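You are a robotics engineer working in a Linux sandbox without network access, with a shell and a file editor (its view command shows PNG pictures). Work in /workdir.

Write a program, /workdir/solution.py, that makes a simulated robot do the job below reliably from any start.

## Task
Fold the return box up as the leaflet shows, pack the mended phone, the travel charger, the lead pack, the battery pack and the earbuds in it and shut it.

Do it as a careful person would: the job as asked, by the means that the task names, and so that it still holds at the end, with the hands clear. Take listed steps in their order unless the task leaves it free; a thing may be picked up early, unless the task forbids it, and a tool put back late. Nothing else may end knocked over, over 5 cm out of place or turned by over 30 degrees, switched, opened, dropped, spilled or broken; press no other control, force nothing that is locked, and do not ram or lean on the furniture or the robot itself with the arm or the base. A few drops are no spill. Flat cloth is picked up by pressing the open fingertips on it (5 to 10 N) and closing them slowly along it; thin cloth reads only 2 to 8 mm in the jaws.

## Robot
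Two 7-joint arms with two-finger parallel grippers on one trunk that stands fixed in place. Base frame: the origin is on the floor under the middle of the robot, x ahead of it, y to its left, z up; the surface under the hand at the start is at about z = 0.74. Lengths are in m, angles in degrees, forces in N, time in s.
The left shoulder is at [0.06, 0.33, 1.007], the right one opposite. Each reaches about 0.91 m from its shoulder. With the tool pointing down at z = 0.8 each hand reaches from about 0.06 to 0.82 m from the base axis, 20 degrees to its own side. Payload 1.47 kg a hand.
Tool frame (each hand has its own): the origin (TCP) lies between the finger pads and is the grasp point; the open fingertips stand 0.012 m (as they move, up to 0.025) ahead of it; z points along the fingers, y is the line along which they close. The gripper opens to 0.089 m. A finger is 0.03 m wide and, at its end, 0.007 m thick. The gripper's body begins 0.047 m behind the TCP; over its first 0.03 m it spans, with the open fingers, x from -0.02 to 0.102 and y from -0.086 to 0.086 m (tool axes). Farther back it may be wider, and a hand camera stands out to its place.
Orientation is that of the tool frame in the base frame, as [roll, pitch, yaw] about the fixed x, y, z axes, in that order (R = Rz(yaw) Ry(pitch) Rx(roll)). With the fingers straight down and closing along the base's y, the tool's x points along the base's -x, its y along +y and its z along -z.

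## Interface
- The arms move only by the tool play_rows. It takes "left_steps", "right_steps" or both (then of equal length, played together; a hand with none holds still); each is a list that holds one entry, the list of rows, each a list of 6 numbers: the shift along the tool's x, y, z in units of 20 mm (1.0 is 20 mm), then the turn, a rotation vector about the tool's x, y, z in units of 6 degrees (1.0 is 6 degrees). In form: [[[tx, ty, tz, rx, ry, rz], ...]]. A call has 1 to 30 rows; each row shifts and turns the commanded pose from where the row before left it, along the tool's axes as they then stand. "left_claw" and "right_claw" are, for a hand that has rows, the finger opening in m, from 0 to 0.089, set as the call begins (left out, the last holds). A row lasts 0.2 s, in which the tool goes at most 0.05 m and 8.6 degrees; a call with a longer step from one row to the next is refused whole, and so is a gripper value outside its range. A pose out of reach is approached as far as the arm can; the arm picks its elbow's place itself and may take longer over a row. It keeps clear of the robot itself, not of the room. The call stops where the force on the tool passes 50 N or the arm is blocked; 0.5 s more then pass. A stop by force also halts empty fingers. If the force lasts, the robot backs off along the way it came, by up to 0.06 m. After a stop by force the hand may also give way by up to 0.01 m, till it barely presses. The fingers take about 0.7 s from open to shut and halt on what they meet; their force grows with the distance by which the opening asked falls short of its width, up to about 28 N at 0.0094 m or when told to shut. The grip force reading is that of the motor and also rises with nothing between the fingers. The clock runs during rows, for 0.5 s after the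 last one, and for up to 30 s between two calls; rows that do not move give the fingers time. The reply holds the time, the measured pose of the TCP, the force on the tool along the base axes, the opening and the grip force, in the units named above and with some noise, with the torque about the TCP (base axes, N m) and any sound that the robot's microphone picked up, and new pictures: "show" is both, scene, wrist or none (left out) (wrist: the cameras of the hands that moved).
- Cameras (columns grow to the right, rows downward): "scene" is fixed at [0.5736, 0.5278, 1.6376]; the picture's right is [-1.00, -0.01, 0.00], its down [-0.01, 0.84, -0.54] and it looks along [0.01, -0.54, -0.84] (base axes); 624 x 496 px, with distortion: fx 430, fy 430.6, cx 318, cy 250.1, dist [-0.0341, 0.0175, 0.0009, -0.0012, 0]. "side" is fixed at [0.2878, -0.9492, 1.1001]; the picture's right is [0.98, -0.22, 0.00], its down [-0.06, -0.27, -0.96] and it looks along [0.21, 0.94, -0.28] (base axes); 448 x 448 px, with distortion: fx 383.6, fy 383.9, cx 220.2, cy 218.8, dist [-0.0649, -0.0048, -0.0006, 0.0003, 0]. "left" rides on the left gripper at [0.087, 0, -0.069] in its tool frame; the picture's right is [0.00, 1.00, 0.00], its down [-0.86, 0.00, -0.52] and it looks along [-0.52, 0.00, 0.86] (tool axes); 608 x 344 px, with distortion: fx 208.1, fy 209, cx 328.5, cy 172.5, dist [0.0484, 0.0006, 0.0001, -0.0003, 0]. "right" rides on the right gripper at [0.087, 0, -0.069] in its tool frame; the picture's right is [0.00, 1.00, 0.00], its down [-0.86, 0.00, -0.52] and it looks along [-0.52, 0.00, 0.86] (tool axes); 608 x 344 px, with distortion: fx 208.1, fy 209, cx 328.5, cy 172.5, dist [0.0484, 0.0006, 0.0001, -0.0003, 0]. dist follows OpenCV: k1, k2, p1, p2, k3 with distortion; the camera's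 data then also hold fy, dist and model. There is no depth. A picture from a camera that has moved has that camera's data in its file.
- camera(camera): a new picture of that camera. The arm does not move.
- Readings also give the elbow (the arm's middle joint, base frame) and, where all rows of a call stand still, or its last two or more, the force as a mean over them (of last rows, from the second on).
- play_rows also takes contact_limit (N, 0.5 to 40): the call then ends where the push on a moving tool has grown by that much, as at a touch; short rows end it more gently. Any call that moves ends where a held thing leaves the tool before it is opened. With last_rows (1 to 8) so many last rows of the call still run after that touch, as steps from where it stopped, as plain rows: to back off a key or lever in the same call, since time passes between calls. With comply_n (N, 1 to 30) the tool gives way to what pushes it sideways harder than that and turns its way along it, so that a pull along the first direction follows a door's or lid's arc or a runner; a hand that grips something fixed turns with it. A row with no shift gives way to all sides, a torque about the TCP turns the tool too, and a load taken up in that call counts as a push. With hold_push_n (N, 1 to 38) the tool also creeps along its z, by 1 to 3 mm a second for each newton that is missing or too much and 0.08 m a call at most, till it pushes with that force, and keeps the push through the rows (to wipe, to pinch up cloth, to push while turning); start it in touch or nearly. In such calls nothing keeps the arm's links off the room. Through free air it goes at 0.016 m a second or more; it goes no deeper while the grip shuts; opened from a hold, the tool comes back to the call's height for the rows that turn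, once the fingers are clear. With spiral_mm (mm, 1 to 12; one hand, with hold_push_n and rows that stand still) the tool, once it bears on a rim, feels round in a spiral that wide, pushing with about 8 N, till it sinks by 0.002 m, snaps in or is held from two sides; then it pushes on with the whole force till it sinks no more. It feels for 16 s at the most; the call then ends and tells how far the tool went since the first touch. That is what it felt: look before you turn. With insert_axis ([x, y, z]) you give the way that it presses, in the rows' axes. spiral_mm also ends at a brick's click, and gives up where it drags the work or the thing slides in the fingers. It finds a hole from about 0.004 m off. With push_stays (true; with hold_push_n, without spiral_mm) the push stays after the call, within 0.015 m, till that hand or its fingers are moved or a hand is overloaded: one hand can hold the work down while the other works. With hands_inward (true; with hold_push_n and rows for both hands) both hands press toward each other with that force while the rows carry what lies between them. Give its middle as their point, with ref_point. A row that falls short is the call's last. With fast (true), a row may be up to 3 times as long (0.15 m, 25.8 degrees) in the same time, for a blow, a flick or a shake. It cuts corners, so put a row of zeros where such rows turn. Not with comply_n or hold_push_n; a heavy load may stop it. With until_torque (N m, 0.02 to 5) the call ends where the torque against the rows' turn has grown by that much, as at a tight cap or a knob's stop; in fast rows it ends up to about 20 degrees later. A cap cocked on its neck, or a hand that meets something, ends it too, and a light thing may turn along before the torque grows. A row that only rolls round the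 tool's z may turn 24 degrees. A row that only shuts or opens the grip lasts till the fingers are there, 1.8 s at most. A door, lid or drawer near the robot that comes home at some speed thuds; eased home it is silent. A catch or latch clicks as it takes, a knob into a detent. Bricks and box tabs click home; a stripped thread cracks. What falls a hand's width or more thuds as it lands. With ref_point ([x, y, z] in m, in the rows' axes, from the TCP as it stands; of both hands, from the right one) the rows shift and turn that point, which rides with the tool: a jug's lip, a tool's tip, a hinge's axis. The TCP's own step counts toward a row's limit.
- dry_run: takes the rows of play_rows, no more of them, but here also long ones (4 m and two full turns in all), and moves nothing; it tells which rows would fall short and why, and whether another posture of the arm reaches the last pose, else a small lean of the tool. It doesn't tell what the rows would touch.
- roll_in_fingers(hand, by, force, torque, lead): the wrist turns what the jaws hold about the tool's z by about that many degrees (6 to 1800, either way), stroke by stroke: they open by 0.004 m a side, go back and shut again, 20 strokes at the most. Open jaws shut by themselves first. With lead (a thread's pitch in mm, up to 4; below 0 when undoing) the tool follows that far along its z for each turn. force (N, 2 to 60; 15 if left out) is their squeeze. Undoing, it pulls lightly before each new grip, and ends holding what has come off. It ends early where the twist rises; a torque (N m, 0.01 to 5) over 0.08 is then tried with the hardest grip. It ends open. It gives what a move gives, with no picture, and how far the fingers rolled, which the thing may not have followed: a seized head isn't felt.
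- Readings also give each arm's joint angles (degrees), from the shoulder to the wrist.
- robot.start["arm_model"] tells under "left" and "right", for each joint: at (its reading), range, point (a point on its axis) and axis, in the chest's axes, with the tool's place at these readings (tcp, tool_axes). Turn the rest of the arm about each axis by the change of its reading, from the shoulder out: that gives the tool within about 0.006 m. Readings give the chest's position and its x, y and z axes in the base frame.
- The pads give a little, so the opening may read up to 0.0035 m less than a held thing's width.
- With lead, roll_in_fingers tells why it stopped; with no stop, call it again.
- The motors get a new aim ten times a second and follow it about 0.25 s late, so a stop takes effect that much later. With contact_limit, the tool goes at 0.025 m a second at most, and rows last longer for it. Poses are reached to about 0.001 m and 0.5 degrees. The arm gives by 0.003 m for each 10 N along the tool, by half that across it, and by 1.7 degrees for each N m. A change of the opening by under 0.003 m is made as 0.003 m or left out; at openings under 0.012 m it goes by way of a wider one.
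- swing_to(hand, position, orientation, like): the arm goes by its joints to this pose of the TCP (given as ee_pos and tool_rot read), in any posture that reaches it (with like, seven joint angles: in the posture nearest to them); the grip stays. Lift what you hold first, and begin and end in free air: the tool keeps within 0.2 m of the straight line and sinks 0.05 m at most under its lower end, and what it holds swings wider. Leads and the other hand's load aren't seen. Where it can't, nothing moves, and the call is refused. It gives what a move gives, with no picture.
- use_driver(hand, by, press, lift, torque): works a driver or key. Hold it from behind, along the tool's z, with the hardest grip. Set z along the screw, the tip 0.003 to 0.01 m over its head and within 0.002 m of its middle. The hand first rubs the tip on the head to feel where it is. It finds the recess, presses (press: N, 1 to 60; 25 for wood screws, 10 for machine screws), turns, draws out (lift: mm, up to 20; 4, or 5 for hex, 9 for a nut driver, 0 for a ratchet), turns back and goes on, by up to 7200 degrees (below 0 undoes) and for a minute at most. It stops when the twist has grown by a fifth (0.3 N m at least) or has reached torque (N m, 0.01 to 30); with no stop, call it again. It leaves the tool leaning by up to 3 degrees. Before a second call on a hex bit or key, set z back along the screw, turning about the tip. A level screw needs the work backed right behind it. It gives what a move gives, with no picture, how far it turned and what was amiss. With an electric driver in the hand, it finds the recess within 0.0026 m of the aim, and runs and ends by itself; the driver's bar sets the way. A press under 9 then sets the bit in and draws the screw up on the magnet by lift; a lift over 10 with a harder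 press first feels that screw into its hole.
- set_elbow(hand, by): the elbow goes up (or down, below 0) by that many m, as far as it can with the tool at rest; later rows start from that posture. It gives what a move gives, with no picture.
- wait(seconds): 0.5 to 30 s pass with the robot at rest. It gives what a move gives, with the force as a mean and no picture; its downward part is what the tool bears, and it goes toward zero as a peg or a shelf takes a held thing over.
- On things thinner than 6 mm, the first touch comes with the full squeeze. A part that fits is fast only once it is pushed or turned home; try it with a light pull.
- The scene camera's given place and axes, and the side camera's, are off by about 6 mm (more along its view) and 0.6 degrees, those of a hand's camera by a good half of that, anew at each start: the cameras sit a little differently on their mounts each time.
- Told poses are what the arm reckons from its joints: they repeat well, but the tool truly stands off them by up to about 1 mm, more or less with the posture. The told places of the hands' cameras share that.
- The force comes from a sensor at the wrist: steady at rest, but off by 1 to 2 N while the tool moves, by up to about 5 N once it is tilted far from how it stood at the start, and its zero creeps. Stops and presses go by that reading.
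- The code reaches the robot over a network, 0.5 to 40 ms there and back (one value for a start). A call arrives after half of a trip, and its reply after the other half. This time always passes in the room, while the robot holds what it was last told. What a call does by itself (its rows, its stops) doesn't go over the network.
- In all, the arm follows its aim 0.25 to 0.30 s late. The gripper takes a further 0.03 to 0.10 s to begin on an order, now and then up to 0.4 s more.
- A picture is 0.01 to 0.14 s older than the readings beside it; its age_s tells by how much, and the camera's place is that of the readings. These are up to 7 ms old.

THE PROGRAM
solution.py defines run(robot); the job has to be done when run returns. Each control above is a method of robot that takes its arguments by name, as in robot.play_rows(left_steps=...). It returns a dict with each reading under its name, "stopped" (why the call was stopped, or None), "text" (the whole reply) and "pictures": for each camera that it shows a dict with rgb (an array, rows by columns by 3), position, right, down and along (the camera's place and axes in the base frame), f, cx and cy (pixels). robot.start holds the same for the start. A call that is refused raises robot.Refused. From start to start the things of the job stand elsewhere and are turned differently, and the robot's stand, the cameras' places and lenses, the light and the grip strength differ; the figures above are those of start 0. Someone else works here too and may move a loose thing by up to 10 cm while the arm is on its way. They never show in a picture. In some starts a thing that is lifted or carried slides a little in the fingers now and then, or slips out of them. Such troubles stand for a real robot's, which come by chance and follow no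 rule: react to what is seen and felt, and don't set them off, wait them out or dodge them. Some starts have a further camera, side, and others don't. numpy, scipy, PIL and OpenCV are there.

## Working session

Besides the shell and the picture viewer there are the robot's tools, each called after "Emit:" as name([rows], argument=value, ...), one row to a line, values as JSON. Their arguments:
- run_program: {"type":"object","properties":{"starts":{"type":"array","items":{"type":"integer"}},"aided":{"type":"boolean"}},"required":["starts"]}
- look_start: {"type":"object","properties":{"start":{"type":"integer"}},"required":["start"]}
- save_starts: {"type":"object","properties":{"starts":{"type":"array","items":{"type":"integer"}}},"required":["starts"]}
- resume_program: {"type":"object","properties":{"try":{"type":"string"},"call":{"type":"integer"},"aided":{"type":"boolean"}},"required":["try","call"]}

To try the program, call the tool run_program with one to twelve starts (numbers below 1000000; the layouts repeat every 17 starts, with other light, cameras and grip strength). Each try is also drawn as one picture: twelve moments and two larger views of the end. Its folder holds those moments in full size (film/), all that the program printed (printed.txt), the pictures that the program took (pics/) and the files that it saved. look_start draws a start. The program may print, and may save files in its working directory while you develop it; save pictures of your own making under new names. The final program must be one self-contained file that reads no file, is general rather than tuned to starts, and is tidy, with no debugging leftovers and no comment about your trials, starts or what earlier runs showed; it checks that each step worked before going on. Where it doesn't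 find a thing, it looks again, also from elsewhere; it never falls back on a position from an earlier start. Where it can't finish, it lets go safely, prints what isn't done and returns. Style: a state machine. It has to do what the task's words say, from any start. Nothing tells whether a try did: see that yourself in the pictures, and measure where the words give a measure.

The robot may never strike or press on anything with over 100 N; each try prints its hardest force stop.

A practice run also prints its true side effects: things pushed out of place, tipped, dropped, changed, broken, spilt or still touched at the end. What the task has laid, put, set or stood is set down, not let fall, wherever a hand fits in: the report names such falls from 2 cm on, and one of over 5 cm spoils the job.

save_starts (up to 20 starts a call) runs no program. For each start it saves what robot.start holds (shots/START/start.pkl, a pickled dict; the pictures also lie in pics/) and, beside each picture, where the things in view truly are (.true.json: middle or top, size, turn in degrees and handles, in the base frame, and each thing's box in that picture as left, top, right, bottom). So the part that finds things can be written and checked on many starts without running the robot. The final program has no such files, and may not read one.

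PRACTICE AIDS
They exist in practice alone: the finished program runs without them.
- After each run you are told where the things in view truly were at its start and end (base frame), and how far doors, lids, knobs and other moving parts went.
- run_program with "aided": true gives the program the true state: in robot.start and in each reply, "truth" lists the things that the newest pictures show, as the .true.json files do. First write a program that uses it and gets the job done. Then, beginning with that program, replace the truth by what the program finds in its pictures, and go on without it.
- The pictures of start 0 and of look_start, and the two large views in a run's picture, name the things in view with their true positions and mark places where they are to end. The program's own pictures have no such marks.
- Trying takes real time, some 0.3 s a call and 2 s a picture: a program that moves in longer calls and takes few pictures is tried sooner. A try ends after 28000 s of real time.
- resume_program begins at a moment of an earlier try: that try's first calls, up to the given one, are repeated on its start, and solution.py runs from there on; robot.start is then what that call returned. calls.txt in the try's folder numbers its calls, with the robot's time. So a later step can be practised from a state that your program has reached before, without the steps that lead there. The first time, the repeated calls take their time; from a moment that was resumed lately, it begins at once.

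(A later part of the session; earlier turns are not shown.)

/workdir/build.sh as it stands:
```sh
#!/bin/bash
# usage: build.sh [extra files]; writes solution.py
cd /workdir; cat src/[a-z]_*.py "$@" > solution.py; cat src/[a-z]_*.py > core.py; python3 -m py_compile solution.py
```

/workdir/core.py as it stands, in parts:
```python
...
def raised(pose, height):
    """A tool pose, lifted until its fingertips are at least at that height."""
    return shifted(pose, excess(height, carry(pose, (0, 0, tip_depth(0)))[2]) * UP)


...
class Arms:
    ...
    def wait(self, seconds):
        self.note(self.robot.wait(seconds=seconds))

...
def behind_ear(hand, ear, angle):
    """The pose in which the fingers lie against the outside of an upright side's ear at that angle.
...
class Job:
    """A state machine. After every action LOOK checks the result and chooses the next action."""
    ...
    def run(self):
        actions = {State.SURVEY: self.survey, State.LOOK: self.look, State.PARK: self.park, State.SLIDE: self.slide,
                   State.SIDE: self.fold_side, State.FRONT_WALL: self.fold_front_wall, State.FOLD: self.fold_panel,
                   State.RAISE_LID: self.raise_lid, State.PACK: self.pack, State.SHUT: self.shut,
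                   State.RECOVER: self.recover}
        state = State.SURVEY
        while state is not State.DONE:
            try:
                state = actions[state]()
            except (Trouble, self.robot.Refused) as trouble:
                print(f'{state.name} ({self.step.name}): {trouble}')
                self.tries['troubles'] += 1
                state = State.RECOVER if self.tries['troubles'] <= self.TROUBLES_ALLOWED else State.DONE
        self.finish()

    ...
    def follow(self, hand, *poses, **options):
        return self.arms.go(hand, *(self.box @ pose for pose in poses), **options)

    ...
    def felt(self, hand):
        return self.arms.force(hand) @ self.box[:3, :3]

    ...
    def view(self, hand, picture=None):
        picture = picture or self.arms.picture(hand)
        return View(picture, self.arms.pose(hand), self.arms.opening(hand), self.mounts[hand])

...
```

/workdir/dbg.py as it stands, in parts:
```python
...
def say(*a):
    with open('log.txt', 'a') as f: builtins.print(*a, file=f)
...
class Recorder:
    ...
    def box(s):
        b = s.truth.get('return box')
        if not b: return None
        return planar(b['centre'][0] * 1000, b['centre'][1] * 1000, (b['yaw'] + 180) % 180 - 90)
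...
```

```bash
cd /workdir; for s in 102 103 104 105; do echo == $s; sed -n '/^STATE FRONT_WALL/,/PRINT RECOVER/p' runs/041_start$s/log.txt | sed 's/\[\[.*//; s/ LBE[0-9]*//; s/ RBE[0-9]*//; s/fold_front_wall/ffw/' | grep -v 'bench_level\|hold:' | cut -c1-230 | head -34; done | head -120
```

```text
== 102
STATE FRONT_WALL front wall call 100 179s [437.3  79.7   8.1]   
  track front wall err [2.8 0.3 0. ] {} 
#105 188s engage:1322 L(-176,62,2.6) F(1,0,0) | LFE78 RFE78 RS78 WT1 B(438,81,8)
#106 189s engage:1324 L(-175,61,2.7) F(0,0,0) | LFE78 RFE78 RS78 WT1 B(438,81,8)
#109 192s engage:1331 L(-169,63,-1.7) F(-9,2,0) | LFE78 RFE78 RS78 B(440,81,7)
#110 194s engage:1338 L(-169,63,-0.7) F(-8,1,-0) | LFE78 RFE78 RS78 FW1 B(441,81,7)
#111 196s ffw:1403 L(-149,65,39.1) F(-10,5,4) | LFE78 RFE78 RS78 FW3 WT26 IW17 B(444,81,6)
#112 197s ffw:1406 L(-144,64,41.0) F(-12,5,8) | LFE78 RFE78 RS78 WT36 IW17 B(444,81,6)
#113 198s ffw:1406 L(-140,64,43.4) F(-14,7,14) | LFE78 RFE78 RS78 WT40 IW18 B(444,81,6)
#114 200s ffw:1406 L(-132,63,45.1) F(-11,6,15) | LFE78 RFE78 RS78 WT44 IW26 B(444,81,6)
#115 201s ffw:1406 L(-125,62,45.8) F(-6,6,15) | LS85 LFE78 RFE78 RS78 WT46 IW34 B(444,81,6)
#116 202s ffw:1409 L(-177,62,27.9) F(0,0,0) | LFE78 RFE78 RS78 FW1 WT21 IW13 B(444,81,6)
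  track front wall err [ 0.3 -1.4  1.2] {'wall top': (0, 21), 'inner wall': (0, 13)} 
#119 204s engage:1322 L(-175,61,2.8) F(1,0,-0) | LFE78 RFE78 RS78 FW1 WT21 IW13 B(444,81,6)
#120 205s engage:1324 L(-175,61,3.0) F(0,0,-0) | LFE78 RFE78 RS78 FW1 WT21 IW13 B(444,81,6)
#121 206s engage:1331 L(-169,61,1.3) F(1,0,0) | LFE78 RFE78 RS78 FW1 WT21 IW13 B(444,81,6)
#122 208s engage:1338 L(-168,62,0.9) F(-4,2,2) | LFE78 RFE78 RS78 WT21 IW14 B(444,81,6)
#123 209s engage:1338 L(-167,62,1.8) F(-4,1,2) | LFE78 RFE78 RS78 WT22 IW14 B(444,81,6)
#124 211s ffw:1413 L(-147,62,35.6) F(-2,-1,0) | LFE78 RFE78 RS78 FW10 WT34 IW22 B(444,81,6)
#125 214s ffw:1413 L(-54,62,80.3) F(-2,-0,2) | LS80 LFE85 RFE84 RS77 FW70 WT39 IW25 B(444,81,6)
#126 215s ffw:1415 L(-35,62,75.4) F(-1,1,3) | LS80 LFE88 RFE90 RS77 FW83 WT39 IW25 B(444,81,6)
  track front wall err [1.6 0.3 0. ] {'front wall': (0, 83), 'wall top': (0, 39), 'inner wall': (0, 25)} 
#129 216s ffw:1419 L(-65,61,75.2) F(-1,-1,2) w58.1 | LS80 LFE90 RFE92 RS78 FW86 WT37 IW24 B(444,81,6)
#130 218s ffw:1420 L(-51,62,50.7) F(2,2,6) w59.3 | LS83 LFE97 RFE98 RS83 FW91 WT49 IW42 B(444,81,6)
#131 219s ffw:1423 L(-51,61,42.7) F(2,0,5) w59.3 | LS84 LFE95 RFE95 RS84 FW90 WT54 IW51 B(444,81,6)
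#132 220s ffw:1423 L(-47,61,38.7) F(2,1,5) w49.7 | LS85 LFE92 RFE92 RS85 FW88 WT60 IW52 B(444,81,6)
#133 221s ffw:1423 L(-44,62,34.3) F(-2,1,8) w42.0 | LS86 LFE94 RFE94 RS86 FW91 WT65 IW53 B(444,81,6)
#134 223s ffw:1423 L(-46,61,27.2) F(-3,-0,6) w37.7 | LS87 LFE94 RFE94 RS87 FW91 WT66 IW64 B(444,81,6)
#135 225s ffw:1423 L(-46,61,15.5) F(-2,1,5) w38.4 | LS88 LFE93 RFE93 RS88 FW91 WT75 IW65 B(444,81,6)
#136 226s ffw:1423 L(-46,62,8.4) F(-2,1,6) w39.6 | LS89 LFE93 RFE93 RS89 FW91 WT84 IW65 B(444,81,6)
#137 227s ffw:1423 L(-50,62,7.1) F(-2,0,3) w30.5 | LS89 LFE92 RFE92 RS89 FW91 WT90 IW64 B(444,81,6)
#138 229s ffw:1423 L(-53,61,6.8) F(-1,-0,3) w24.5 | LS89 LFE90 RFE90 RS89 FW89 WT91 IW70 B(444,81,6)
#139 230s ffw:1423 L(-55,61,7.0) F(1,-0,2) w19.9 | LS89 LFE90 RFE90 RS89 FW89 WT82 IW84 B(444,81,6)
#140 232s ffw:1423 L(-56,61,7.1) F(3,1,3) w17.5 | LS89 LFE90 RFE90 RS89 FW89 WT76 IW93 B(444,81,6)
== 103
STATE FRONT_WALL front wall call 94 169s [ 475.6 -103.7    3.9]   
  track front wall err [ 0.  -0.2 -0. ] {} 
#99 178s engage:1322 L(-177,63,3.3) F(0,-0,0) | RS75 RFE71 LFE77 WT1 B(477,-103,4)
#100 179s engage:1324 L(-177,63,3.5) F(0,-0,0) | RS75 RFE71 LFE77 WT1 B(477,-103,4)
#103 182s engage:1331 L(-169,63,0.2) F(-5,1,0) | RS75 RFE71 LFE77 WT1 B(477,-103,4)
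#104 183s engage:1338 L(-169,63,-0.3) F(-5,0,-0) | RS75 RFE71 LFE77 B(477,-103,4)
#105 185s engage:1338 L(-168,63,-0.4) F(-6,0,-0) | RS75 RFE71 LFE77 B(477,-103,4)
#106 187s ffw:1403 L(-150,65,38.3) F(-12,6,4) | RS75 RFE71 LFE77 FW6 WT20 IW15 B(480,-104,2)
#107 188s ffw:1406 L(-143,64,41.4) F(-10,5,6) | RS75 RFE71 LFE77 WT34 IW17 B(481,-104,2)
#108 189s ffw:1406 L(-139,63,44.1) F(-11,6,9) | RS75 RFE71 LFE77 WT39 IW17 B(481,-104,2)
#109 190s ffw:1406 L(-134,63,47.0) F(-13,8,15) | RS75 RFE71 LFE77 WT44 IW19 B(481,-104,2)
#110 192s ffw:1406 L(-127,63,49.9) F(-12,9,20) | RS75 RFE71 LFE77 LS79 WT47 IW25 B(481,-104,2)
#111 193s ffw:1409 L(-178,63,28.8) F(0,-0,-0) | RS75 RFE71 LFE77 WT20 IW8 B(481,-104,2)
  track front wall err [-1.9 -0.5  0.7] {'wall top': (0, 20)} 
#114 195s engage:1322 L(-177,63,3.6) F(-0,0,0) | RS75 RFE71 LFE77 WT20 IW8 B(481,-104,2)
#115 196s engage:1324 L(-177,63,3.5) F(0,0,0) | RS75 RFE71 LFE77 WT20 IW8 B(481,-104,2)
#116 197s engage:1331 L(-170,62,1.8) F(-0,-0,0) | RS75 RFE71 LFE77 WT20 IW8 B(481,-104,2)
#117 198s engage:1338 L(-169,62,2.1) F(-2,-0,0) | RS75 RFE71 LFE77 WT20 IW8 B(481,-104,2)
#118 200s engage:1338 L(-169,62,2.5) F(-5,1,2) | RS75 RFE71 LFE77 WT20 IW8 B(481,-104,2)
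#119 202s ffw:1413 L(-148,62,35.5) F(-2,1,-0) | RS75 RFE71 LFE77 FW11 WT35 IW14 B(481,-104,2)
#120 204s ffw:1413 L(-55,63,80.6) F(-1,1,1) | RS72 RFE84 LFE85 LS77 FW75 WT38 IW16 B(481,-104,2)
#121 206s ffw:1415 L(-37,62,76.5) F(-1,0,3) | RS73 RFE97 LFE94 LS77 FW88 WT37 IW16 B(481,-104,2)
  track front wall err [0.9 0.6 0. ] {'right front ear': (72, 97), 'front wall': (0, 88), 'wall top': (0, 37), 'inner wall': (0, 16)} 
#124 207s ffw:1419 L(-67,62,74.9) F(-1,-0,1) w57.6 | RS75 RFE101 LFE98 LS78 FW92 WT34 IW14 B(481,-104,2)
#125 208s ffw:1420 L(-52,61,54.3) F(1,0,6) w59.5 | RS80 RFE96 LFE93 LS81 FW88 WT47 IW28 B(481,-104,2)
#126 209s ffw:1423 L(-50,61,46.3) F(2,-1,6) w60.5 | RS82 RFE90 LFE88 LS82 FW84 WT55 IW31 B(481,-104,2)
#127 210s ffw:1423 L(-48,61,41.7) F(0,0,7) w50.9 | RS83 RFE90 LFE90 LS83 FW83 WT60 IW31 B(481,-104,2)
#128 212s ffw:1423 L(-46,61,38.2) F(-3,1,9) w43.7 | RS84 RFE98 LFE98 LS84 FW91 WT58 IW27 B(481,-104,2)
#129 213s ffw:1423 L(-48,60,32.8) F(-7,0,12) w41.3 | RS84 RFE98 LFE98 LS84 FW91 WT58 IW24 B(481,-104,2)
#130 214s ffw:1423 L(-49,59,21.1) F(-7,1,11) w43.7 | RS84 RFE96 LFE96 LS84 FW91 WT54 IW24 B(481,-104,2)
#131 216s ffw:1423 L(-50,59,14.6) F(-8,2,15) w43.9 | RS84 RFE95 LFE95 LS84 FW90 WT60 IW27 B(481,-104,2)
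#132 217s ffw:1423 L(-50,59,14.7) F(-4,-1,11) w43.2 | RS84 RFE94 LFE94 LS84 FW89 WT61 IW27 B(481,-104,2)
#133 219s ffw:1423 L(-55,59,13.7) F(-5,-0,11) w34.8 | RS86 RFE95 LFE95 LS86 FW89 WT68 IW29 B(481,-104,2)
#134 221s ffw:1423 L(-56,59,13.3) F(-3,-0,11) w32.9 | RS86 RFE94 LFE94 LS86 FW89 WT71 IW28 B(481,-104,2)
== 104
STATE FRONT_WALL front wall call 100 181s [521.7 -40.    8.4]   
  track front wall err [-0.9  0.6  0.1] {'left side': (76, 84)} 
#105 190s engage:1322 L(-176,63,2.4) F(0,0,-0) | LFE74 RFE77 WT1 RS78 B(524,-40,8)
#106 191s engage:1324 L(-176,63,2.6) F(0,0,0) | LFE74 RFE77 WT1 RS78 B(524,-40,8)
#109 195s engage:1331 L(-169,63,-0.2) F(-6,0,2) | LFE74 RFE77 RS78 B(524,-40,8)
#110 198s ffw:1403 L(-151,65,38.2) F(-12,6,4) | LFE74 FW7 RFE77 IW15 WT17 RS78 B(527,-40,7)
#111 199s ffw:1406 L(-144,64,40.4) F(-10,4,5) | LFE74 RFE77 IW18 WT32 RS78 B(528,-40,7)
#112 200s ffw:1406 L(-140,63,43.1) F(-12,6,10) | LFE74 RFE77 IW18 WT37 RS78 B(528,-40,7)
#113 201s ffw:1406 L(-135,63,46.2) F(-13,8,16) | LFE74 RFE77 IW23 WT39 RS78 B(528,-40,7)
#114 202s ffw:1406 L(-128,63,49.0) F(-11,8,20) | LFE74 RFE77 IW33 WT39 RS78 B(528,-40,7)
#115 204s ffw:1409 L(-178,63,27.3) F(0,0,-0) | LFE74 RFE77 IW12 WT17 RS78 B(528,-40,7)
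  track front wall err [-3.3 -0.8  0.8] {'left side': (76, 84), 'inner wall': (0, 12), 'wall top': (0, 17)} 
#118 206s engage:1322 L(-175,62,2.7) F(0,0,-0) | LFE74 RFE77 IW12 WT17 RS78 B(528,-40,7)
#119 207s engage:1324 L(-175,63,2.7) F(0,0,-0) | LFE74 RFE77 IW12 WT17 RS78 B(528,-40,7)
#120 208s engage:1331 L(-170,64,0.7) F(0,0,-0) | LFE74 RFE77 IW12 WT17 RS78 B(528,-40,7)
#121 209s engage:1338 L(-167,63,1.2) F(-2,-0,0) | LFE74 RFE77 IW12 WT17 RS78 B(528,-40,7)
#122 210s engage:1338 L(-167,63,1.5) F(-4,1,1) | LFE74 RFE77 IW12 WT17 RS78 B(528,-40,7)
#123 212s ffw:1413 L(-147,63,34.5) F(-2,1,-1) | LFE74 FW10 RFE77 IW22 WT30 RS78 B(528,-40,7)
#124 215s ffw:1413 L(-54,63,80.1) F(-1,1,2) | LS76 LFE85 FW75 RFE85 IW23 WT32 RS76 B(528,-40,7)
#125 217s ffw:1415 L(-36,63,75.5) F(-1,1,3) | LS76 LFE93 FW88 RFE93 IW22 WT31 RS76 B(528,-40,7)
  track front wall err [-1.  -0.2  0.5] {'front wall': (0, 88), 'inner wall': (0, 22), 'wall top': (0, 31)} 
#128 218s ffw:1419 L(-66,63,74.4) F(-1,0,2) w58.0 | LS77 LFE97 FW92 RFE97 IW20 WT28 RS77 B(528,-40,7)
#129 219s ffw:1420 L(-51,63,53.8) F(2,1,6) w60.0 | LS81 LFE91 FW86 RFE91 IW32 WT47 RS81 B(528,-40,7)
#130 221s ffw:1423 L(-50,63,44.8) F(3,1,6) w60.4 | LS81 LFE88 FW84 RFE88 IW38 WT49 RS81 B(528,-40,7)
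#131 222s ffw:1423 L(-46,62,40.8) F(2,-0,6) w50.8 | LS82 LFE88 FW83 RFE88 IW41 WT49 RS82 B(528,-40,7)
#132 223s ffw:1423 L(-44,62,37.6) F(-1,1,8) w43.2 | LS82 LFE97 FW91 RFE97 IW37 WT50 RS82 B(528,-40,7)
#133 225s ffw:1423 L(-48,61,30.4) F(-5,1,10) w40.8 | LS82 LFE98 FW91 RFE98 IW27 WT40 RS82 B(528,-40,7)
#134 226s ffw:1423 L(-48,60,20.0) F(-5,1,12) w43.2 | LS82 LFE95 FW90 RFE95 IW34 WT46 RS82 B(528,-40,7)
#135 228s ffw:1423 L(-49,60,14.0) F(-7,2,16) w43.2 | LS83 LFE95 FW90 RFE95 IW39 WT50 RS82 B(528,-40,7)
#136 229s ffw:1423 L(-49,60,14.3) F(-2,-1,12) w42.8 | LS83 LFE94 FW89 RFE94 IW39 WT51 RS82 B(528,-40,7)
#137 230s ffw:1423 L(-52,60,13.7) F(-1,-0,11) w37.9 | LS83 LFE93 FW88 RFE93 IW42 WT53 RS83 B(528,-40,7)
#138 232s ffw:1423 L(-54,60,13.6) F(1,-1,10) w37.6 | LS83 LFE90 FW86 RFE90 IW44 WT54 RS83 B(528,-40,7)
#139 233s ffw:1423 L(-55,60,13.3) F(2,-1,10) w37.6 | LS83 LFE89 FW84 RFE89 IW45 WT54 RS83 B(528,-40,7)
#140 239s ffw:1426 L(-55,60,13.3) F(1,-1,11) w37.6 | LS83 LFE89 FW84 RFE89 IW45 WT54 RS83 B(528,-40,7)
== 105
STATE FRONT_WALL front wall call 102 185s [498.9  40.9  -3.1]   
  track front wall err [ 0.1 -2.4 -0.2] {} 
#107 194s engage:1322 L(-175,62,2.6) F(1,0,-0) | LFE71 WT1 RFE52 RS78 B(500,44,-3)
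#108 195s engage:1324 L(-176,62,2.5) F(0,0,-0) | LFE71 WT1 RFE52 RS78 B(500,44,-3)
#111 199s engage:1331 L(-168,63,-2.2) F(-8,1,0) | LFE71 IW-1 RFE52 RS78 B(501,44,-3)
#112 201s ffw:1403 L(-151,66,37.4) F(-12,6,4) | LFE71 FW5 WT21 IW16 RFE52 RS78 B(504,43,-4)
#113 202s ffw:1406 L(-144,65,39.9) F(-12,6,8) | LFE71 WT32 IW20 RFE52 RS78 B(505,43,-5)
#114 204s ffw:1406 L(-139,65,42.7) F(-13,6,12) | LFE71 WT33 IW25 RFE52 RS78 B(505,43,-5)
#115 205s ffw:1406 L(-131,63,43.9) F(-8,4,10) | LFE71 WT35 IW37 RFE52 RS78 B(505,43,-5)
#116 206s ffw:1406 L(-125,63,44.6) F(-6,2,10) | LFE71 LS75 WT35 IW46 RFE52 RS78 B(505,43,-5)
#117 207s ffw:1409 L(-177,63,27.2) F(0,0,-0) | LFE71 FW1 WT15 IW20 RFE52 RS78 B(505,43,-5)
  track front wall err [-0.4 -1.6  0. ] {'wall top': (0, 15), 'inner wall': (0, 20)} 
#120 209s engage:1322 L(-175,63,2.7) F(0,0,-1) | LFE71 FW1 WT15 IW20 RFE52 RS78 B(505,43,-5)
#121 210s engage:1324 L(-175,63,1.9) F(0,0,-1) | LFE71 FW1 WT15 IW20 RFE52 RS78 B(505,43,-5)
```

```bash
cd /workdir && for s in 102 103; do echo == $s; grep -B6 -A2 -m1 'PRINT FRONT' runs/041_start$s/log.txt | cut -c1-420; done; grep -A3 -m1 'PRINT RECOVER' runs/041_start102/log.txt | cut -c1-420;  grep -B8 -A8 'PRINT PARK' runs/041_start105/log.txt runs/041_start104/log.txt -h | cut -c1-250; grep fold_side runs/041_start105/log.txt | cut -c1-150
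```

```text
== 102
#148 244s fold_front_wall:1435 L(-54,-2,52.8) F(4,2,12) | LS89 LFE86 RFE86 LBE83 RS89 FW48 WT55 IW65 RBE81 B(436,77,6)
#149 245s fold_front_wall:1433 L(-59,0,56.1) F(0,0,0) | LS86 LFE84 RFE84 LBE83 RS86 FW48 WT55 IW62 RBE81 B(434,77,6)
#150 246s fold_front_wall:1434 L(-60,63,53.8) F(2,-1,8) | LS88 LFE85 RFE85 LBE83 RS88 FW49 WT56 IW63 B(426,99,3)
#151 248s fold_front_wall:1435 L(-59,63,50.3) F(3,1,22) | LS90 LFE89 RFE89 LBE83 RS90 FW51 WT52 IW71 B(426,99,3)
#152 249s fold_front_wall:1433 L(-66,67,52.6) F(0,0,1) | LS89 LFE87 RFE87 LBE83 RS89 FW50 WT53 IW68 B(419,102,3)
#153 250s fold_front_wall:1434 L(-64,-51,52.1) F(1,1,3) left hand out of reach, approached as far as the arm can: row 3 (row 3: the arm would meet the other arm; short by 0.008 m and 0.0 degrees) | LS89 LFE87 RFE87 LBE83 RS89 FW52 WT56 IW65 B(431,10,12)
PRINT FRONT_WALL (front wall): the arm was held up: out of reach
#154 251s recover:1156 R(45,-122,170.3) F(1,0,0) | LS89 LFE87 RFE87 LBE83 RS89 FW52 WT56 IW65 B(431,10,12)
#155 253s recover:1156 L(-65,-51,88.4) F(0,0,-0) left hand out of reach, approached as far as the arm can: row 2 (row 2: the arm would meet the other arm; short by 0.01 m and 0.0 degrees) | LS85 LFE83 RFE83 LBE83 RS84 FW51 WT49 IW52 B(429,10,12)
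== 103
#144 241s fold_front_wall:1435 L(-57,-0,42.2) F(-1,2,11) w2.9 | RFE71 LFE77 LS84 FW24 WT68 LBE80 IW22 B(370,-214,-88)
#145 242s fold_front_wall:1433 L(-59,1,55.4) F(0,-1,2) w2.9 | RS83 RFE71 LFE77 LS84 FW23 WT54 LBE80 IW19 B(367,-216,-88)
#146 243s fold_front_wall:1434 L(-59,64,48.8) F(0,-1,2) w3.1 | RFE71 LFE77 LS84 FW23 WT61 LBE80 IW20 B(364,-153,-88)
#147 245s fold_front_wall:1435 L(-59,63,41.9) F(-0,2,20) w2.9 | RFE71 LFE77 LS84 FW22 WT67 LBE80 IW23 B(365,-151,-88)
#148 246s fold_front_wall:1433 L(-62,66,51.9) F(0,-1,2) w2.9 | RS83 RFE71 LFE77 LS84 FW21 WT57 LBE80 IW20 B(362,-152,-88)
#149 247s fold_front_wall:1434 L(-62,-43,51.5) F(-1,1,3) w2.9 left hand out of reach, approached as far as the arm can: row 3 (row 3: the arm would meet the other arm; short by 0.017 m and 0.0 degrees) | RS83 RFE71 LFE77 LS84 FW21 BW-1 WT60 LBE80 IW19 B(366,-260,-88)
PRINT FRONT_WALL (front wall): the arm was held up: out of reach
#150 248s recover:1156 R(44,-120,171.1) F(0,-0,-0) | RS83 RFE71 LFE77 LS84 FW21 BW-1 WT60 LBE80 IW19 B(366,-260,-88)
#151 249s recover:1155 L(-61,-42,50.0) F(-0,-0,0) w10.8 | RS81 RFE72 LFE77 LS84 FW33 BW1 WT42 LBE80 IW13 B(366,-260,-88)
PRINT RECOVER (front wall): the arm was held up: out of reach
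#156 253s recover:1156 R(45,-122,170.2) F(0,0,0) | LS85 LFE83 RFE83 LBE83 RS84 FW51 WT49 IW52 B(429,10,12)
#157 254s recover:1156 L(-65,-51,88.1) F(1,0,-0) left hand out of reach, approached as far as the arm can: row 1 (row 1: the arm would meet the other arm; short by 0.021 m and 0.0 degrees) | LS85 LFE83 RFE83 LBE83 RS84 FW51 WT49 IW52 B(429,10,12)
PRINT RECOVER (front wall): the arm was held up: out of reach
#22 26s approach:1515 L(50,120,190.5) F(0,0,-0) R(51,-120,188.9) F(0,1,-0) |  B(490,8,-3)
#23 27s approach:1517 R(-72,-312,220.5) F(0,0,1) |  B(490,8,-3)
#24 30s approach:1518 L(-16,209,65.0) F(0,0,-0) w59.9 |  B(490,8,-3)
#26 31s transfer:1535 L(-15,209,29.4) F(0,0,0) w59.9 |  B(490,8,-3)
#27 32s transfer:1536 L(-15,209,7.0) F(0,-0,-0) w59.9 |  B(490,8,-3)
#28 34s transfer:1538 L(-15,209,4.6) F(0,-0,-0) w43.9 |  B(490,8,-3)
  inhand mended phone slide (tool axes) [-1.1 -0.3 -0.3] tilt 0 w 43.9
#30 36s transfer:1544 L(-6,274,58.6) F(-0,0,-0) w26.8 stopped in row 7 (left hand): the held thing left the tool; the commanded pose is now the measured one |  B(490,8,-3)
PRINT PARK (left side): the load left the fingers
#31 37s recover:1156 R(-72,-312,220.4) F(-0,0,0) |  B(490,8,-3)
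#32 38s recover:1156 L(-7,274,169.6) F(0,0,-1) |  B(490,8,-3)
#33 39s overview:1238 L(-6,274,169.9) F(0,-0,-0) R(-72,-312,220.4) F(-0,0,0) |  B(490,8,-3)
#34 41s overview:1239 L(50,120,190.2) F(-0,0,-0) R(50,-120,189.4) F(-0,0,-1) |  B(490,8,-3)
  locate left side err [ 0.2 -1.1 -0.3] {} 
  things {'trav': '2,1', 'earb': '1,0', 'lead': '1,0', 'batt': '1,1', 'mend': '1,1'}
STATE SIDE left side call 36 41s [490.1   6.9  -3.3]   [[5, -1, 20, 127, -12, 36, 30], [1, -2, 26, 127, -15, 38, 42]]
#37 46s hold:1304 L(-16,181,30.2) F(0,-0,-0) R(21,-62,5.2) F(-0,-0,1) |  B(490,8,-3)
--
STATE PARK right side call 49 86s [545.9 -43.3  20.5] -> [545.9 -43.3  20.5] [[10, 6, 24, 116, -25, 49, 70], [1, 13, 18, 111, -5, 37, 0]]
  plan earbuds 9 right 38 [97.7 -0.  -0. ] [ 620.  -380.    97.7]
#50 88s approach:1515 L(44,123,190.8) F(1,0,-0) R(51,-117,189.0) F(0,0,0) | LS73 LFE74 LBE88 RBE1 B(547,-44,20)
#51 90s approach:1517 L(-16,372,218.4) F(1,0,0) | LBE88 RBE1 B(547,-44,20)
#52 94s approach:1518 R(13,-203,64.0) F(0,-0,-0) w54.0 | WT1 RBE1 B(547,-44,20)
#54 95s transfer:1535 R(14,-205,34.1) F(0,0,0) w54.0 | WT1 RBE1 B(547,-44,20)
#55 96s transfer:1536 R(14,-205,7.3) F(0,0,-0) w54.0 | WT1 RBE1 B(547,-44,20)
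#56 98s transfer:1538 R(14,-205,5.1) F(0,0,-0) | WT1 RBE1 B(547,-44,20)
PRINT PARK (right side): the earbuds is not between the fingers
#57 99s recover:1156 L(-16,372,218.4) F(0,0,-0) | WT1 RBE1 B(547,-44,20)
#58 101s recover:1156 R(14,-205,170.2) F(0,-0,-0) | RBE1 B(547,-44,20)
#59 102s overview:1238 L(-16,372,218.4) F(0,0,-0) R(14,-205,170.2) F(0,-0,-0) | RBE1 B(547,-44,20)
#60 105s overview:1239 L(50,121,190.3) F(1,0,0) R(50,-120,189.8) F(0,0,0) | LS73 LFE74 LBE88 RBE1 B(547,-44,20)
  locate right side err [-0.8  1.1  0.5] {} 
  things {'mend': '1,1', 'trav': '1,2', 'lead': '1,1', 'batt': '0,1', 'earb': '3,1'}
STATE SIDE right side call 62 105s [545.9 -43.3  20.5]   [[9, 7, 24, 116, -26, 48, 69], [2, 13, 17, 111, -4, 37, 0]]
#63 110s hold:1304 L(20,61,4.7) F(1,0,-0) R(-15,-180,29.9) F(-0,-0,-0) | LS73 LFE74 LBE88 WT1 RBE1 B(547,-44,20)
#53 72s fold_side:1381 L(-16,147,75.5) F(0,-0,-1) | LFE-8 LS84 LBE-8 B(491,8,-3)
#54 76s fold_side:1382 L(-41,76,22.5) F(-0,-0,0) | LFE126 LS86 FW1 WT1 RBE1 B(500,2,-5)
#55 81s fold_side:1384 L(-42,76,22.4) F(-0,-0,-0) R(29,-66,2.4) F(4,-9,28) | LFE125 LS85 FW1 WT1 RBE1 B(500,2,-5)
#56 82s fold_side:1385 L(-68,75,74.8) F(0,0,-1) | LFE71 LS82 FW1 WT1 RBE1 B(500,2,-5)
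#57 83s fold_side:1381 L(-68,74,75.4) F(0,0,-0) | LFE71 LS82 FW1 WT1 RBE1 B(500,3,-5)
#58 88s fold_side:1382 L(37,80,22.5) F(1,-0,0) | LFE71 LS77 WT1 LBE152 RBE1 B(499,3,-5)
#59 93s fold_side:1384 L(36,80,22.8) F(1,-0,-0) R(29,-66,2.3) F(3,-8,28) | LFE71 LS76 WT1 LBE152 RBE1 B(499,3,-5)
#60 94s fold_side:1385 L(72,74,75.4) F(1,0,-0) | LFE71 LS75 WT1 LBE88 RBE1 B(499,3,-5)
#81 132s fold_side:1381 R(-16,-147,75.5) F(-0,0,0) | LFE71 LS75 WT1 LBE88 RFE-7 RS84 RBE-7 B(497,4,-5)
#82 136s fold_side:1382 R(-41,-76,22.9) F(-1,0,-0) | LFE71 LS75 FW1 WT1 LBE88 RFE93 RS88 B(519,18,1)
#83 141s fold_side:1384 L(29,68,2.6) F(6,9,27) R(-41,-76,22.9) F(-1,0,-0) | LFE71 LS75 FW1 WT1 LBE88 RFE93 RS88 B(519,18,1)
#84 143s fold_side:1385 R(-68,-75,74.8) F(0,0,-0) | LFE71 LS75 FW1 WT1 LBE88 RFE52 RS84 B(519,18,1)
#85 144s fold_side:1381 R(-68,-75,74.9) F(0,0,-0) | LFE71 LS75 FW1 WT1 LBE88 RFE52 RS84 B(519,17,1)
#86 149s fold_side:1382 R(41,-94,15.3) F(6,-14,-8) | LFE71 LS75 WT1 LBE88 RS93 RBE18 B(491,43,-12)
#87 153s fold_side:1384 L(19,71,2.9) F(-7,14,27) R(40,-94,15.7) F(6,-15,-7) | LFE71 LS75 WT1 LBE88 RS93 RBE18 B(491,43,-13)
#88 155s fold_side:1385 R(72,-73,74.8) F(-0,0,0) | LFE71 LS75 WT1 LBE88 RS84 RBE6 B(504,45,-3)
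#95 169s fold_side:1381 R(-15,-179,74.4) F(-0,0,-0) | LFE71 LS75 WT1 LBE88 RFE52 RS84 RBE6 B(500,42,-3)
#96 174s fold_side:1382 R(36,-79,22.0) F(0,1,0) | LFE71 LS75 LBE88 RFE52 RS81 RBE141 B(500,42,-3)
#97 178s fold_side:1384 L(22,62,2.6) F(-5,3,28) R(37,-79,22.1) F(1,1,0) | LFE71 LS75 LBE88 RFE52 RS80 RBE140 B(501,42,-3)
#98 180s fold_side:1385 R(72,-73,75.6) F(-0,0,-0) | LFE71 LS75 WT1 LBE88 RS78 RBE80 B(501,42,-3)
```

```bash
cd /workdir && sed -n '/^#140/,/^#148/p' runs/041_start102/log.txt | sed 's/ LBE[0-9]*//; s/ RBE[0-9]*//; s/fold_front_wall/ffw/' | cut -c1-200; cat > exp/s1.py <<'EOF'
def _run(robot):
    j = Job(robot); j.arms.wait(0.5); j.box = REC.box()
    hand = 'right'; ear = 'front'
    start = behind_ear(hand, ear, -45)
    j.follow(hand, raised(start, 75), raised(start, 22), start, pause=2)
    for angle in np.linspace(-30, 142, 16):
        j.follow(hand, behind_ear(hand, ear, angle), pause=2)
        say('   angle', round(angle), 'holder', j.felt('left'), 'torque', j.arms.reading['right_wrist_torque'])
        if 10 < angle < 80: j.view('right')
EOF
./build.sh dbg.py exp/s1.py
```

```text
#140 232s ffw:1423 L(-56,61,7.1) F(3,1,3) w17.5 | LS89 LFE90 RFE90 RS89 FW89 WT76 IW93 B(444,81,6)
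#141 233s ffw:1426 L(-57,61,7.1) F(3,1,3) w17.3 | LS89 LFE90 RFE90 RS89 FW89 WT76 IW94 B(443,81,6)
#142 234s ffw:1427 L(-58,61,7.0) F(4,-0,2) w15.6 | LS89 LFE90 RFE90 RS89 FW89 WT73 IW98 B(443,81,6)
#143 236s ffw:1428 L(-58,62,6.8) F(3,0,-0) w30.5 | LS89 LFE90 RFE90 RS89 FW88 WT74 IW90 B(443,81,6)
#144 237s ffw:1429 L(-60,62,79.6) F(1,1,0) w30.0 | LS85 LFE84 RFE83 RS85 FW52 WT49 IW52 B(443,81,6)
#145 240s ffw:1430 L(-58,-1,80.7) F(0,0,0) R(46,-123,170.2) F(1,-0,0) | LS85 LFE83 RFE83 RS84 FW51 WT49 IW52 B(437,78,6)
#146 241s ffw:1433 L(-58,-1,80.7) F(0,0,0) | LS85 LFE83 RFE83 RS84 FW51 WT49 IW52 B(437,78,6)
#147 242s ffw:1434 L(-56,-1,57.2) F(2,1,4) | LS85 LFE83 RFE83 RS85 FW48 WT55 IW60 B(436,77,6)
#148 244s ffw:1435 L(-54,-2,52.8) F(4,2,12) | LS89 LFE86 RFE86 RS89 FW48 WT55 IW65 B(436,77,6)
```

Emit:
resume_program(try="runs/041_start105", call=81, aided=true)

```text
start 105: the program ran to its end; ended at 153 s after 24 calls; force stops 0; side effects: px box is still touched; px box right front ear is still touched; mended phone was let fall 4 cm into its place; picture: runs/042_start105/film.png
truly, at the start (base frame, m): return box middle [0.49, 0.008, 0.741], turned -93.0 degrees; mended phone middle [0.486, 0.217, 0.748], turned 61.0 degrees; return box inside top [0.491, 0.008, 0.743], turned -93.0 degrees; travel charger middle [0.617, 0.27, 0.751], turned -141.0 degrees; lead pack middle [0.46, -0.296, 0.75], turned -52.0 degrees; battery pack middle [0.602, -0.211, 0.748], turned 92.0 degrees; earbuds middle [0.601, -0.31, 0.751], turned -92.0 degrees; return box left front ear middle [0.41, 0.148, 0.741], turned to -0.0 degrees (shut 90.0, open 0.0); return box left side middle [0.498, 0.143, 0.741], turned to 0.0 degrees (shut 90.0,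 open 0.0); return box front wall middle [0.405, 0.013, 0.741], turned to -0.0 degrees (shut 90.0, open 0.0); return box wall top middle [0.378, 0.014, 0.741], turned to -0.0 degrees (shut 90.0, open 0.0); return box left back ear middle [0.582, 0.138, 0.741], turned to 0.0 degrees (shut 90.0, open 0.0); return box inner wall middle [0.351, 0.016, 0.741], turned to -0.0 degrees (shut 90.0, open 0.0); return box back wall middle [0.575, 0.003, 0.741], turned to -0.0 degrees (shut 90.0, open 0.0); return box right front ear middle [0.395, -0.122, 0.741], turned to -0.0 degrees (shut 90.0, open 0.0); return box right side middle [0.482, -0.127, 0.741], turned to 0.0 degrees (shut 90.0, open 0.0)
truly, at the end (base frame, m): return box middle [0.503, 0.008, 0.741], turned -95.0 degrees; mended phone middle [0.501, 0.289, 0.748], turned 74.0 degrees; return box inside top [0.505, 0.008, 0.743], turned -95.0 degrees; travel charger middle [0.617, 0.27, 0.751], turned -141.0 degrees; lead pack middle [0.46, -0.296, 0.75], turned -52.0 degrees; battery pack middle [0.602, -0.211, 0.748], turned 92.0 degrees; earbuds middle [0.601, -0.31, 0.751], turned -92.0 degrees; return box right front ear middle [0.458, -0.082, 0.768], turned to 133.6 degrees (shut 90.0, open 0.0); return box left back ear middle [0.57, 0.095, 0.771], turned to 87.8 degrees (shut 90.0, open 0.0); return box left side middle [0.513, 0.126, 0.764], turned to 74.7 degrees (shut 90.0, open 0.0); return box right side middle [0.494, -0.106, 0.765], turned to 82.3 degrees (shut 90.0, open 0.0); return box left front ear middle [0.443, 0.105, 0.771], turned to 70.9 degrees (shut 90.0, open 0.0); return box back wall middle [0.588, 0.001, 0.742], turned to 0.5 degrees (shut 90.0, open 0.0); return box front wall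 middle [0.418, 0.015, 0.742], turned to 0.0 degrees (shut 90.0, open 0.0); return box wall top middle [0.392, 0.017, 0.742], turned to 1.3 degrees (shut 90.0, open 0.0); return box inner wall middle [0.365, 0.02, 0.742], turned to -0.0 degrees (shut 90.0, open 0.0)
truly, parts that move: return box left front ear turns from 90 (shut) to 0 (open) degrees: -0 at the start, -20.9 to 126.5 on the way, 70.9 at the end; return box left side turns from 90 (shut) to 0 (open) degrees: 0 at the start, 0 to 143.6 on the way, 74.7 at the end; return box front wall turns from 90 (shut) to 0 (open) degrees: -0 at the start, -1.7 to 1 on the way, 0 at the end; return box wall top turns from 90 (shut) to 0 (open) degrees: -0 at the start, -0 to 1.5 on the way, 1.3 at the end; return box left back ear turns from 90 (shut) to 0 (open) degrees: 0 at the start, -20.9 to 152.3 on the way, 87.8 at the end; return box inner wall turns from 90 (shut) to 0 (open) degrees: -0 at the start, -0 to -0 on the way, -0 at the end; return box back wall turns from 90 (shut) to 0 (open) degrees: -0 at the start, -0 to 0.6 on the way, 0.5 at the end; return box right front ear turns from 90 (shut) to 0 (open) degrees: -0 at the start, -19.4 to 133.6 on the way, 133.6 at the end
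```

```bash
cd /workdir && ls && wc -l src/*.py && cat runs/042_start105/log.txt | head -80
```

```text
__pycache__
build.sh
core.py
dbg.py
exp
lg.sh
lib.py
lib_old.py
mk.sh
mont.py
off.py
pics
plan.py
res.py
runs
shots
solution.py
src
start0
stats.py
t1.py
t10.py
t11.py
t2.py
t3.py
t4.py
t5.py
t6.py
t7.py
t8.py
t9.py
tools.py
v
  313 src/a_geometry.py
  127 src/b_arms.py
  285 src/c_vision.py
  115 src/d_things.py
   39 src/e_bench.py
  124 src/f_steps.py
  108 src/g_plans.py
  491 src/h_job.py
 1602 total
#1 133s _run:1702 L(523,64,2.5) F(-3,5,28) R(468,-142,75.5) F(0,0,-0) | LBE88 LS75 RS84 LFE71 RFE-7 RBE-7 WT1 B(497,4,-5)
#2 134s _run:1705 R(415,-141,9.4) F(0,0,0) | LBE88 LS75 RS84 LFE71 RFE-7 RBE-7 WT1 B(497,4,-5)
#3 136s _run:1707 R(406,-137,9.3) F(0,0,-0) | LBE88 LS75 RS84 LFE71 RFE-7 WT1 B(497,4,-5)
   angle -30 holder [-3.   4.4 28. ] torque [-0.05, 0.01, 0.0]
#4 137s _run:1707 R(400,-132,9.0) F(0,0,-0) | LBE88 LS75 RS84 LFE71 RFE-7 WT1 B(497,4,-5)
   angle -19 holder [-2.9  4.3 28. ] torque [-0.03, 0.06, 0.0]
#5 138s _run:1707 R(395,-124,9.0) F(0,-0,-0) | LBE88 LS75 RS84 LFE71 RFE-2 WT1 B(497,4,-5)
   angle -7 holder [-2.4  4.  27.4] torque [-0.02, 0.0, 0.0]
#6 139s _run:1707 R(391,-115,9.8) F(0,-0,-0) | LBE88 LS75 RS92 LFE71 RFE2 WT1 B(497,4,-5)
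   angle 4 holder [-2.9  4.4 28. ] torque [-0.02, 0.03, -0.01]
#7 140s _run:1707 R(388,-110,11.2) F(-0,0,0) | LBE88 LS75 RS93 LFE71 RFE9 WT1 B(497,4,-5)
   angle 16 holder [-2.9  4.3 28. ] torque [-0.08, 0.0, 0.0]
#9 141s _run:1707 R(387,-101,12.6) F(-0,-1,-0) | LBE88 LS75 RS94 LFE71 RFE20 WT1 B(497,4,-5)
   angle 27 holder [-2.7  4.1 27.9] torque [-0.02, 0.06, -0.01]
#11 143s _run:1707 R(388,-93,14.2) F(-0,-0,0) | LBE88 LS75 RS93 LFE71 RFE32 WT1 B(497,4,-5)
   angle 39 holder [-2.8  4.1 27.8] torque [0.0, 0.03, 0.0]
#13 144s _run:1707 R(391,-88,15.2) F(-2,-6,1) | LBE88 LS75 RS93 LFE71 RFE40 WT1 B(497,4,-5)
   angle 50 holder [-2.6  4.3 27.9] torque [-0.05, 0.01, -0.02]
#15 145s _run:1707 R(394,-83,16.1) F(-8,-11,4) | LBE88 LS75 RS93 LFE71 RFE48 WT1 B(497,4,-5)
   angle 62 holder [-2.4  4.8 27.6] torque [0.02, -0.06, -0.12]
#17 146s _run:1707 R(400,-78,16.8) F(-12,-15,6) | LBE88 LS75 RS94 LFE71 BW1 RFE50 FW-2 WT2 B(501,8,-5)
   angle 73 holder [ 2.1  7.7 27.4] torque [0.06, -0.15, -0.12]
#19 147s _run:1707 R(415,-66,20.1) F(-1,0,0) | LBE88 LS75 RS90 LFE71 RFE77 WT1 B(504,9,-5)
   angle 85 holder [ 2.1  9.  29. ] torque [-0.04, -0.01, 0.01]
#20 148s _run:1707 R(423,-64,22.0) F(-0,-0,-0) | LBE88 LS75 RS89 LFE71 RFE88 WT1 B(503,9,-5)
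   angle 96 holder [ 1.9  9.1 29.3] torque [-0.02, 0.02, 0.0]
#21 150s _run:1707 R(429,-63,22.4) F(-1,0,-0) | LBE88 LS75 RS89 LFE71 RFE99 WT1 B(503,9,-5)
   angle 108 holder [ 1.9  8.9 29.3] torque [-0.05, 0.04, -0.01]
#22 151s _run:1707 R(436,-63,22.5) F(-1,0,0) | LBE88 LS75 RS89 LFE71 RFE111 WT1 B(503,9,-5)
   angle 119 holder [ 1.9  9.  29.2] torque [-0.04, 0.02, -0.01]
#23 152s _run:1707 R(443,-65,21.9) F(-0,0,-0) | LBE88 LS75 RS86 LFE71 RFE122 WT1 B(503,8,-5)
   angle 131 holder [ 2.   8.8 29.2] torque [-0.04, 0.01, 0.0]
#24 153s _run:1707 R(450,-68,22.4) F(-1,0,0) | LBE88 LS75 RS82 LFE71 RFE134 WT1 B(503,8,-5)
   angle 142 holder [ 2.   8.7 29.1] torque [-0.04, 0.04, -0.01]
```

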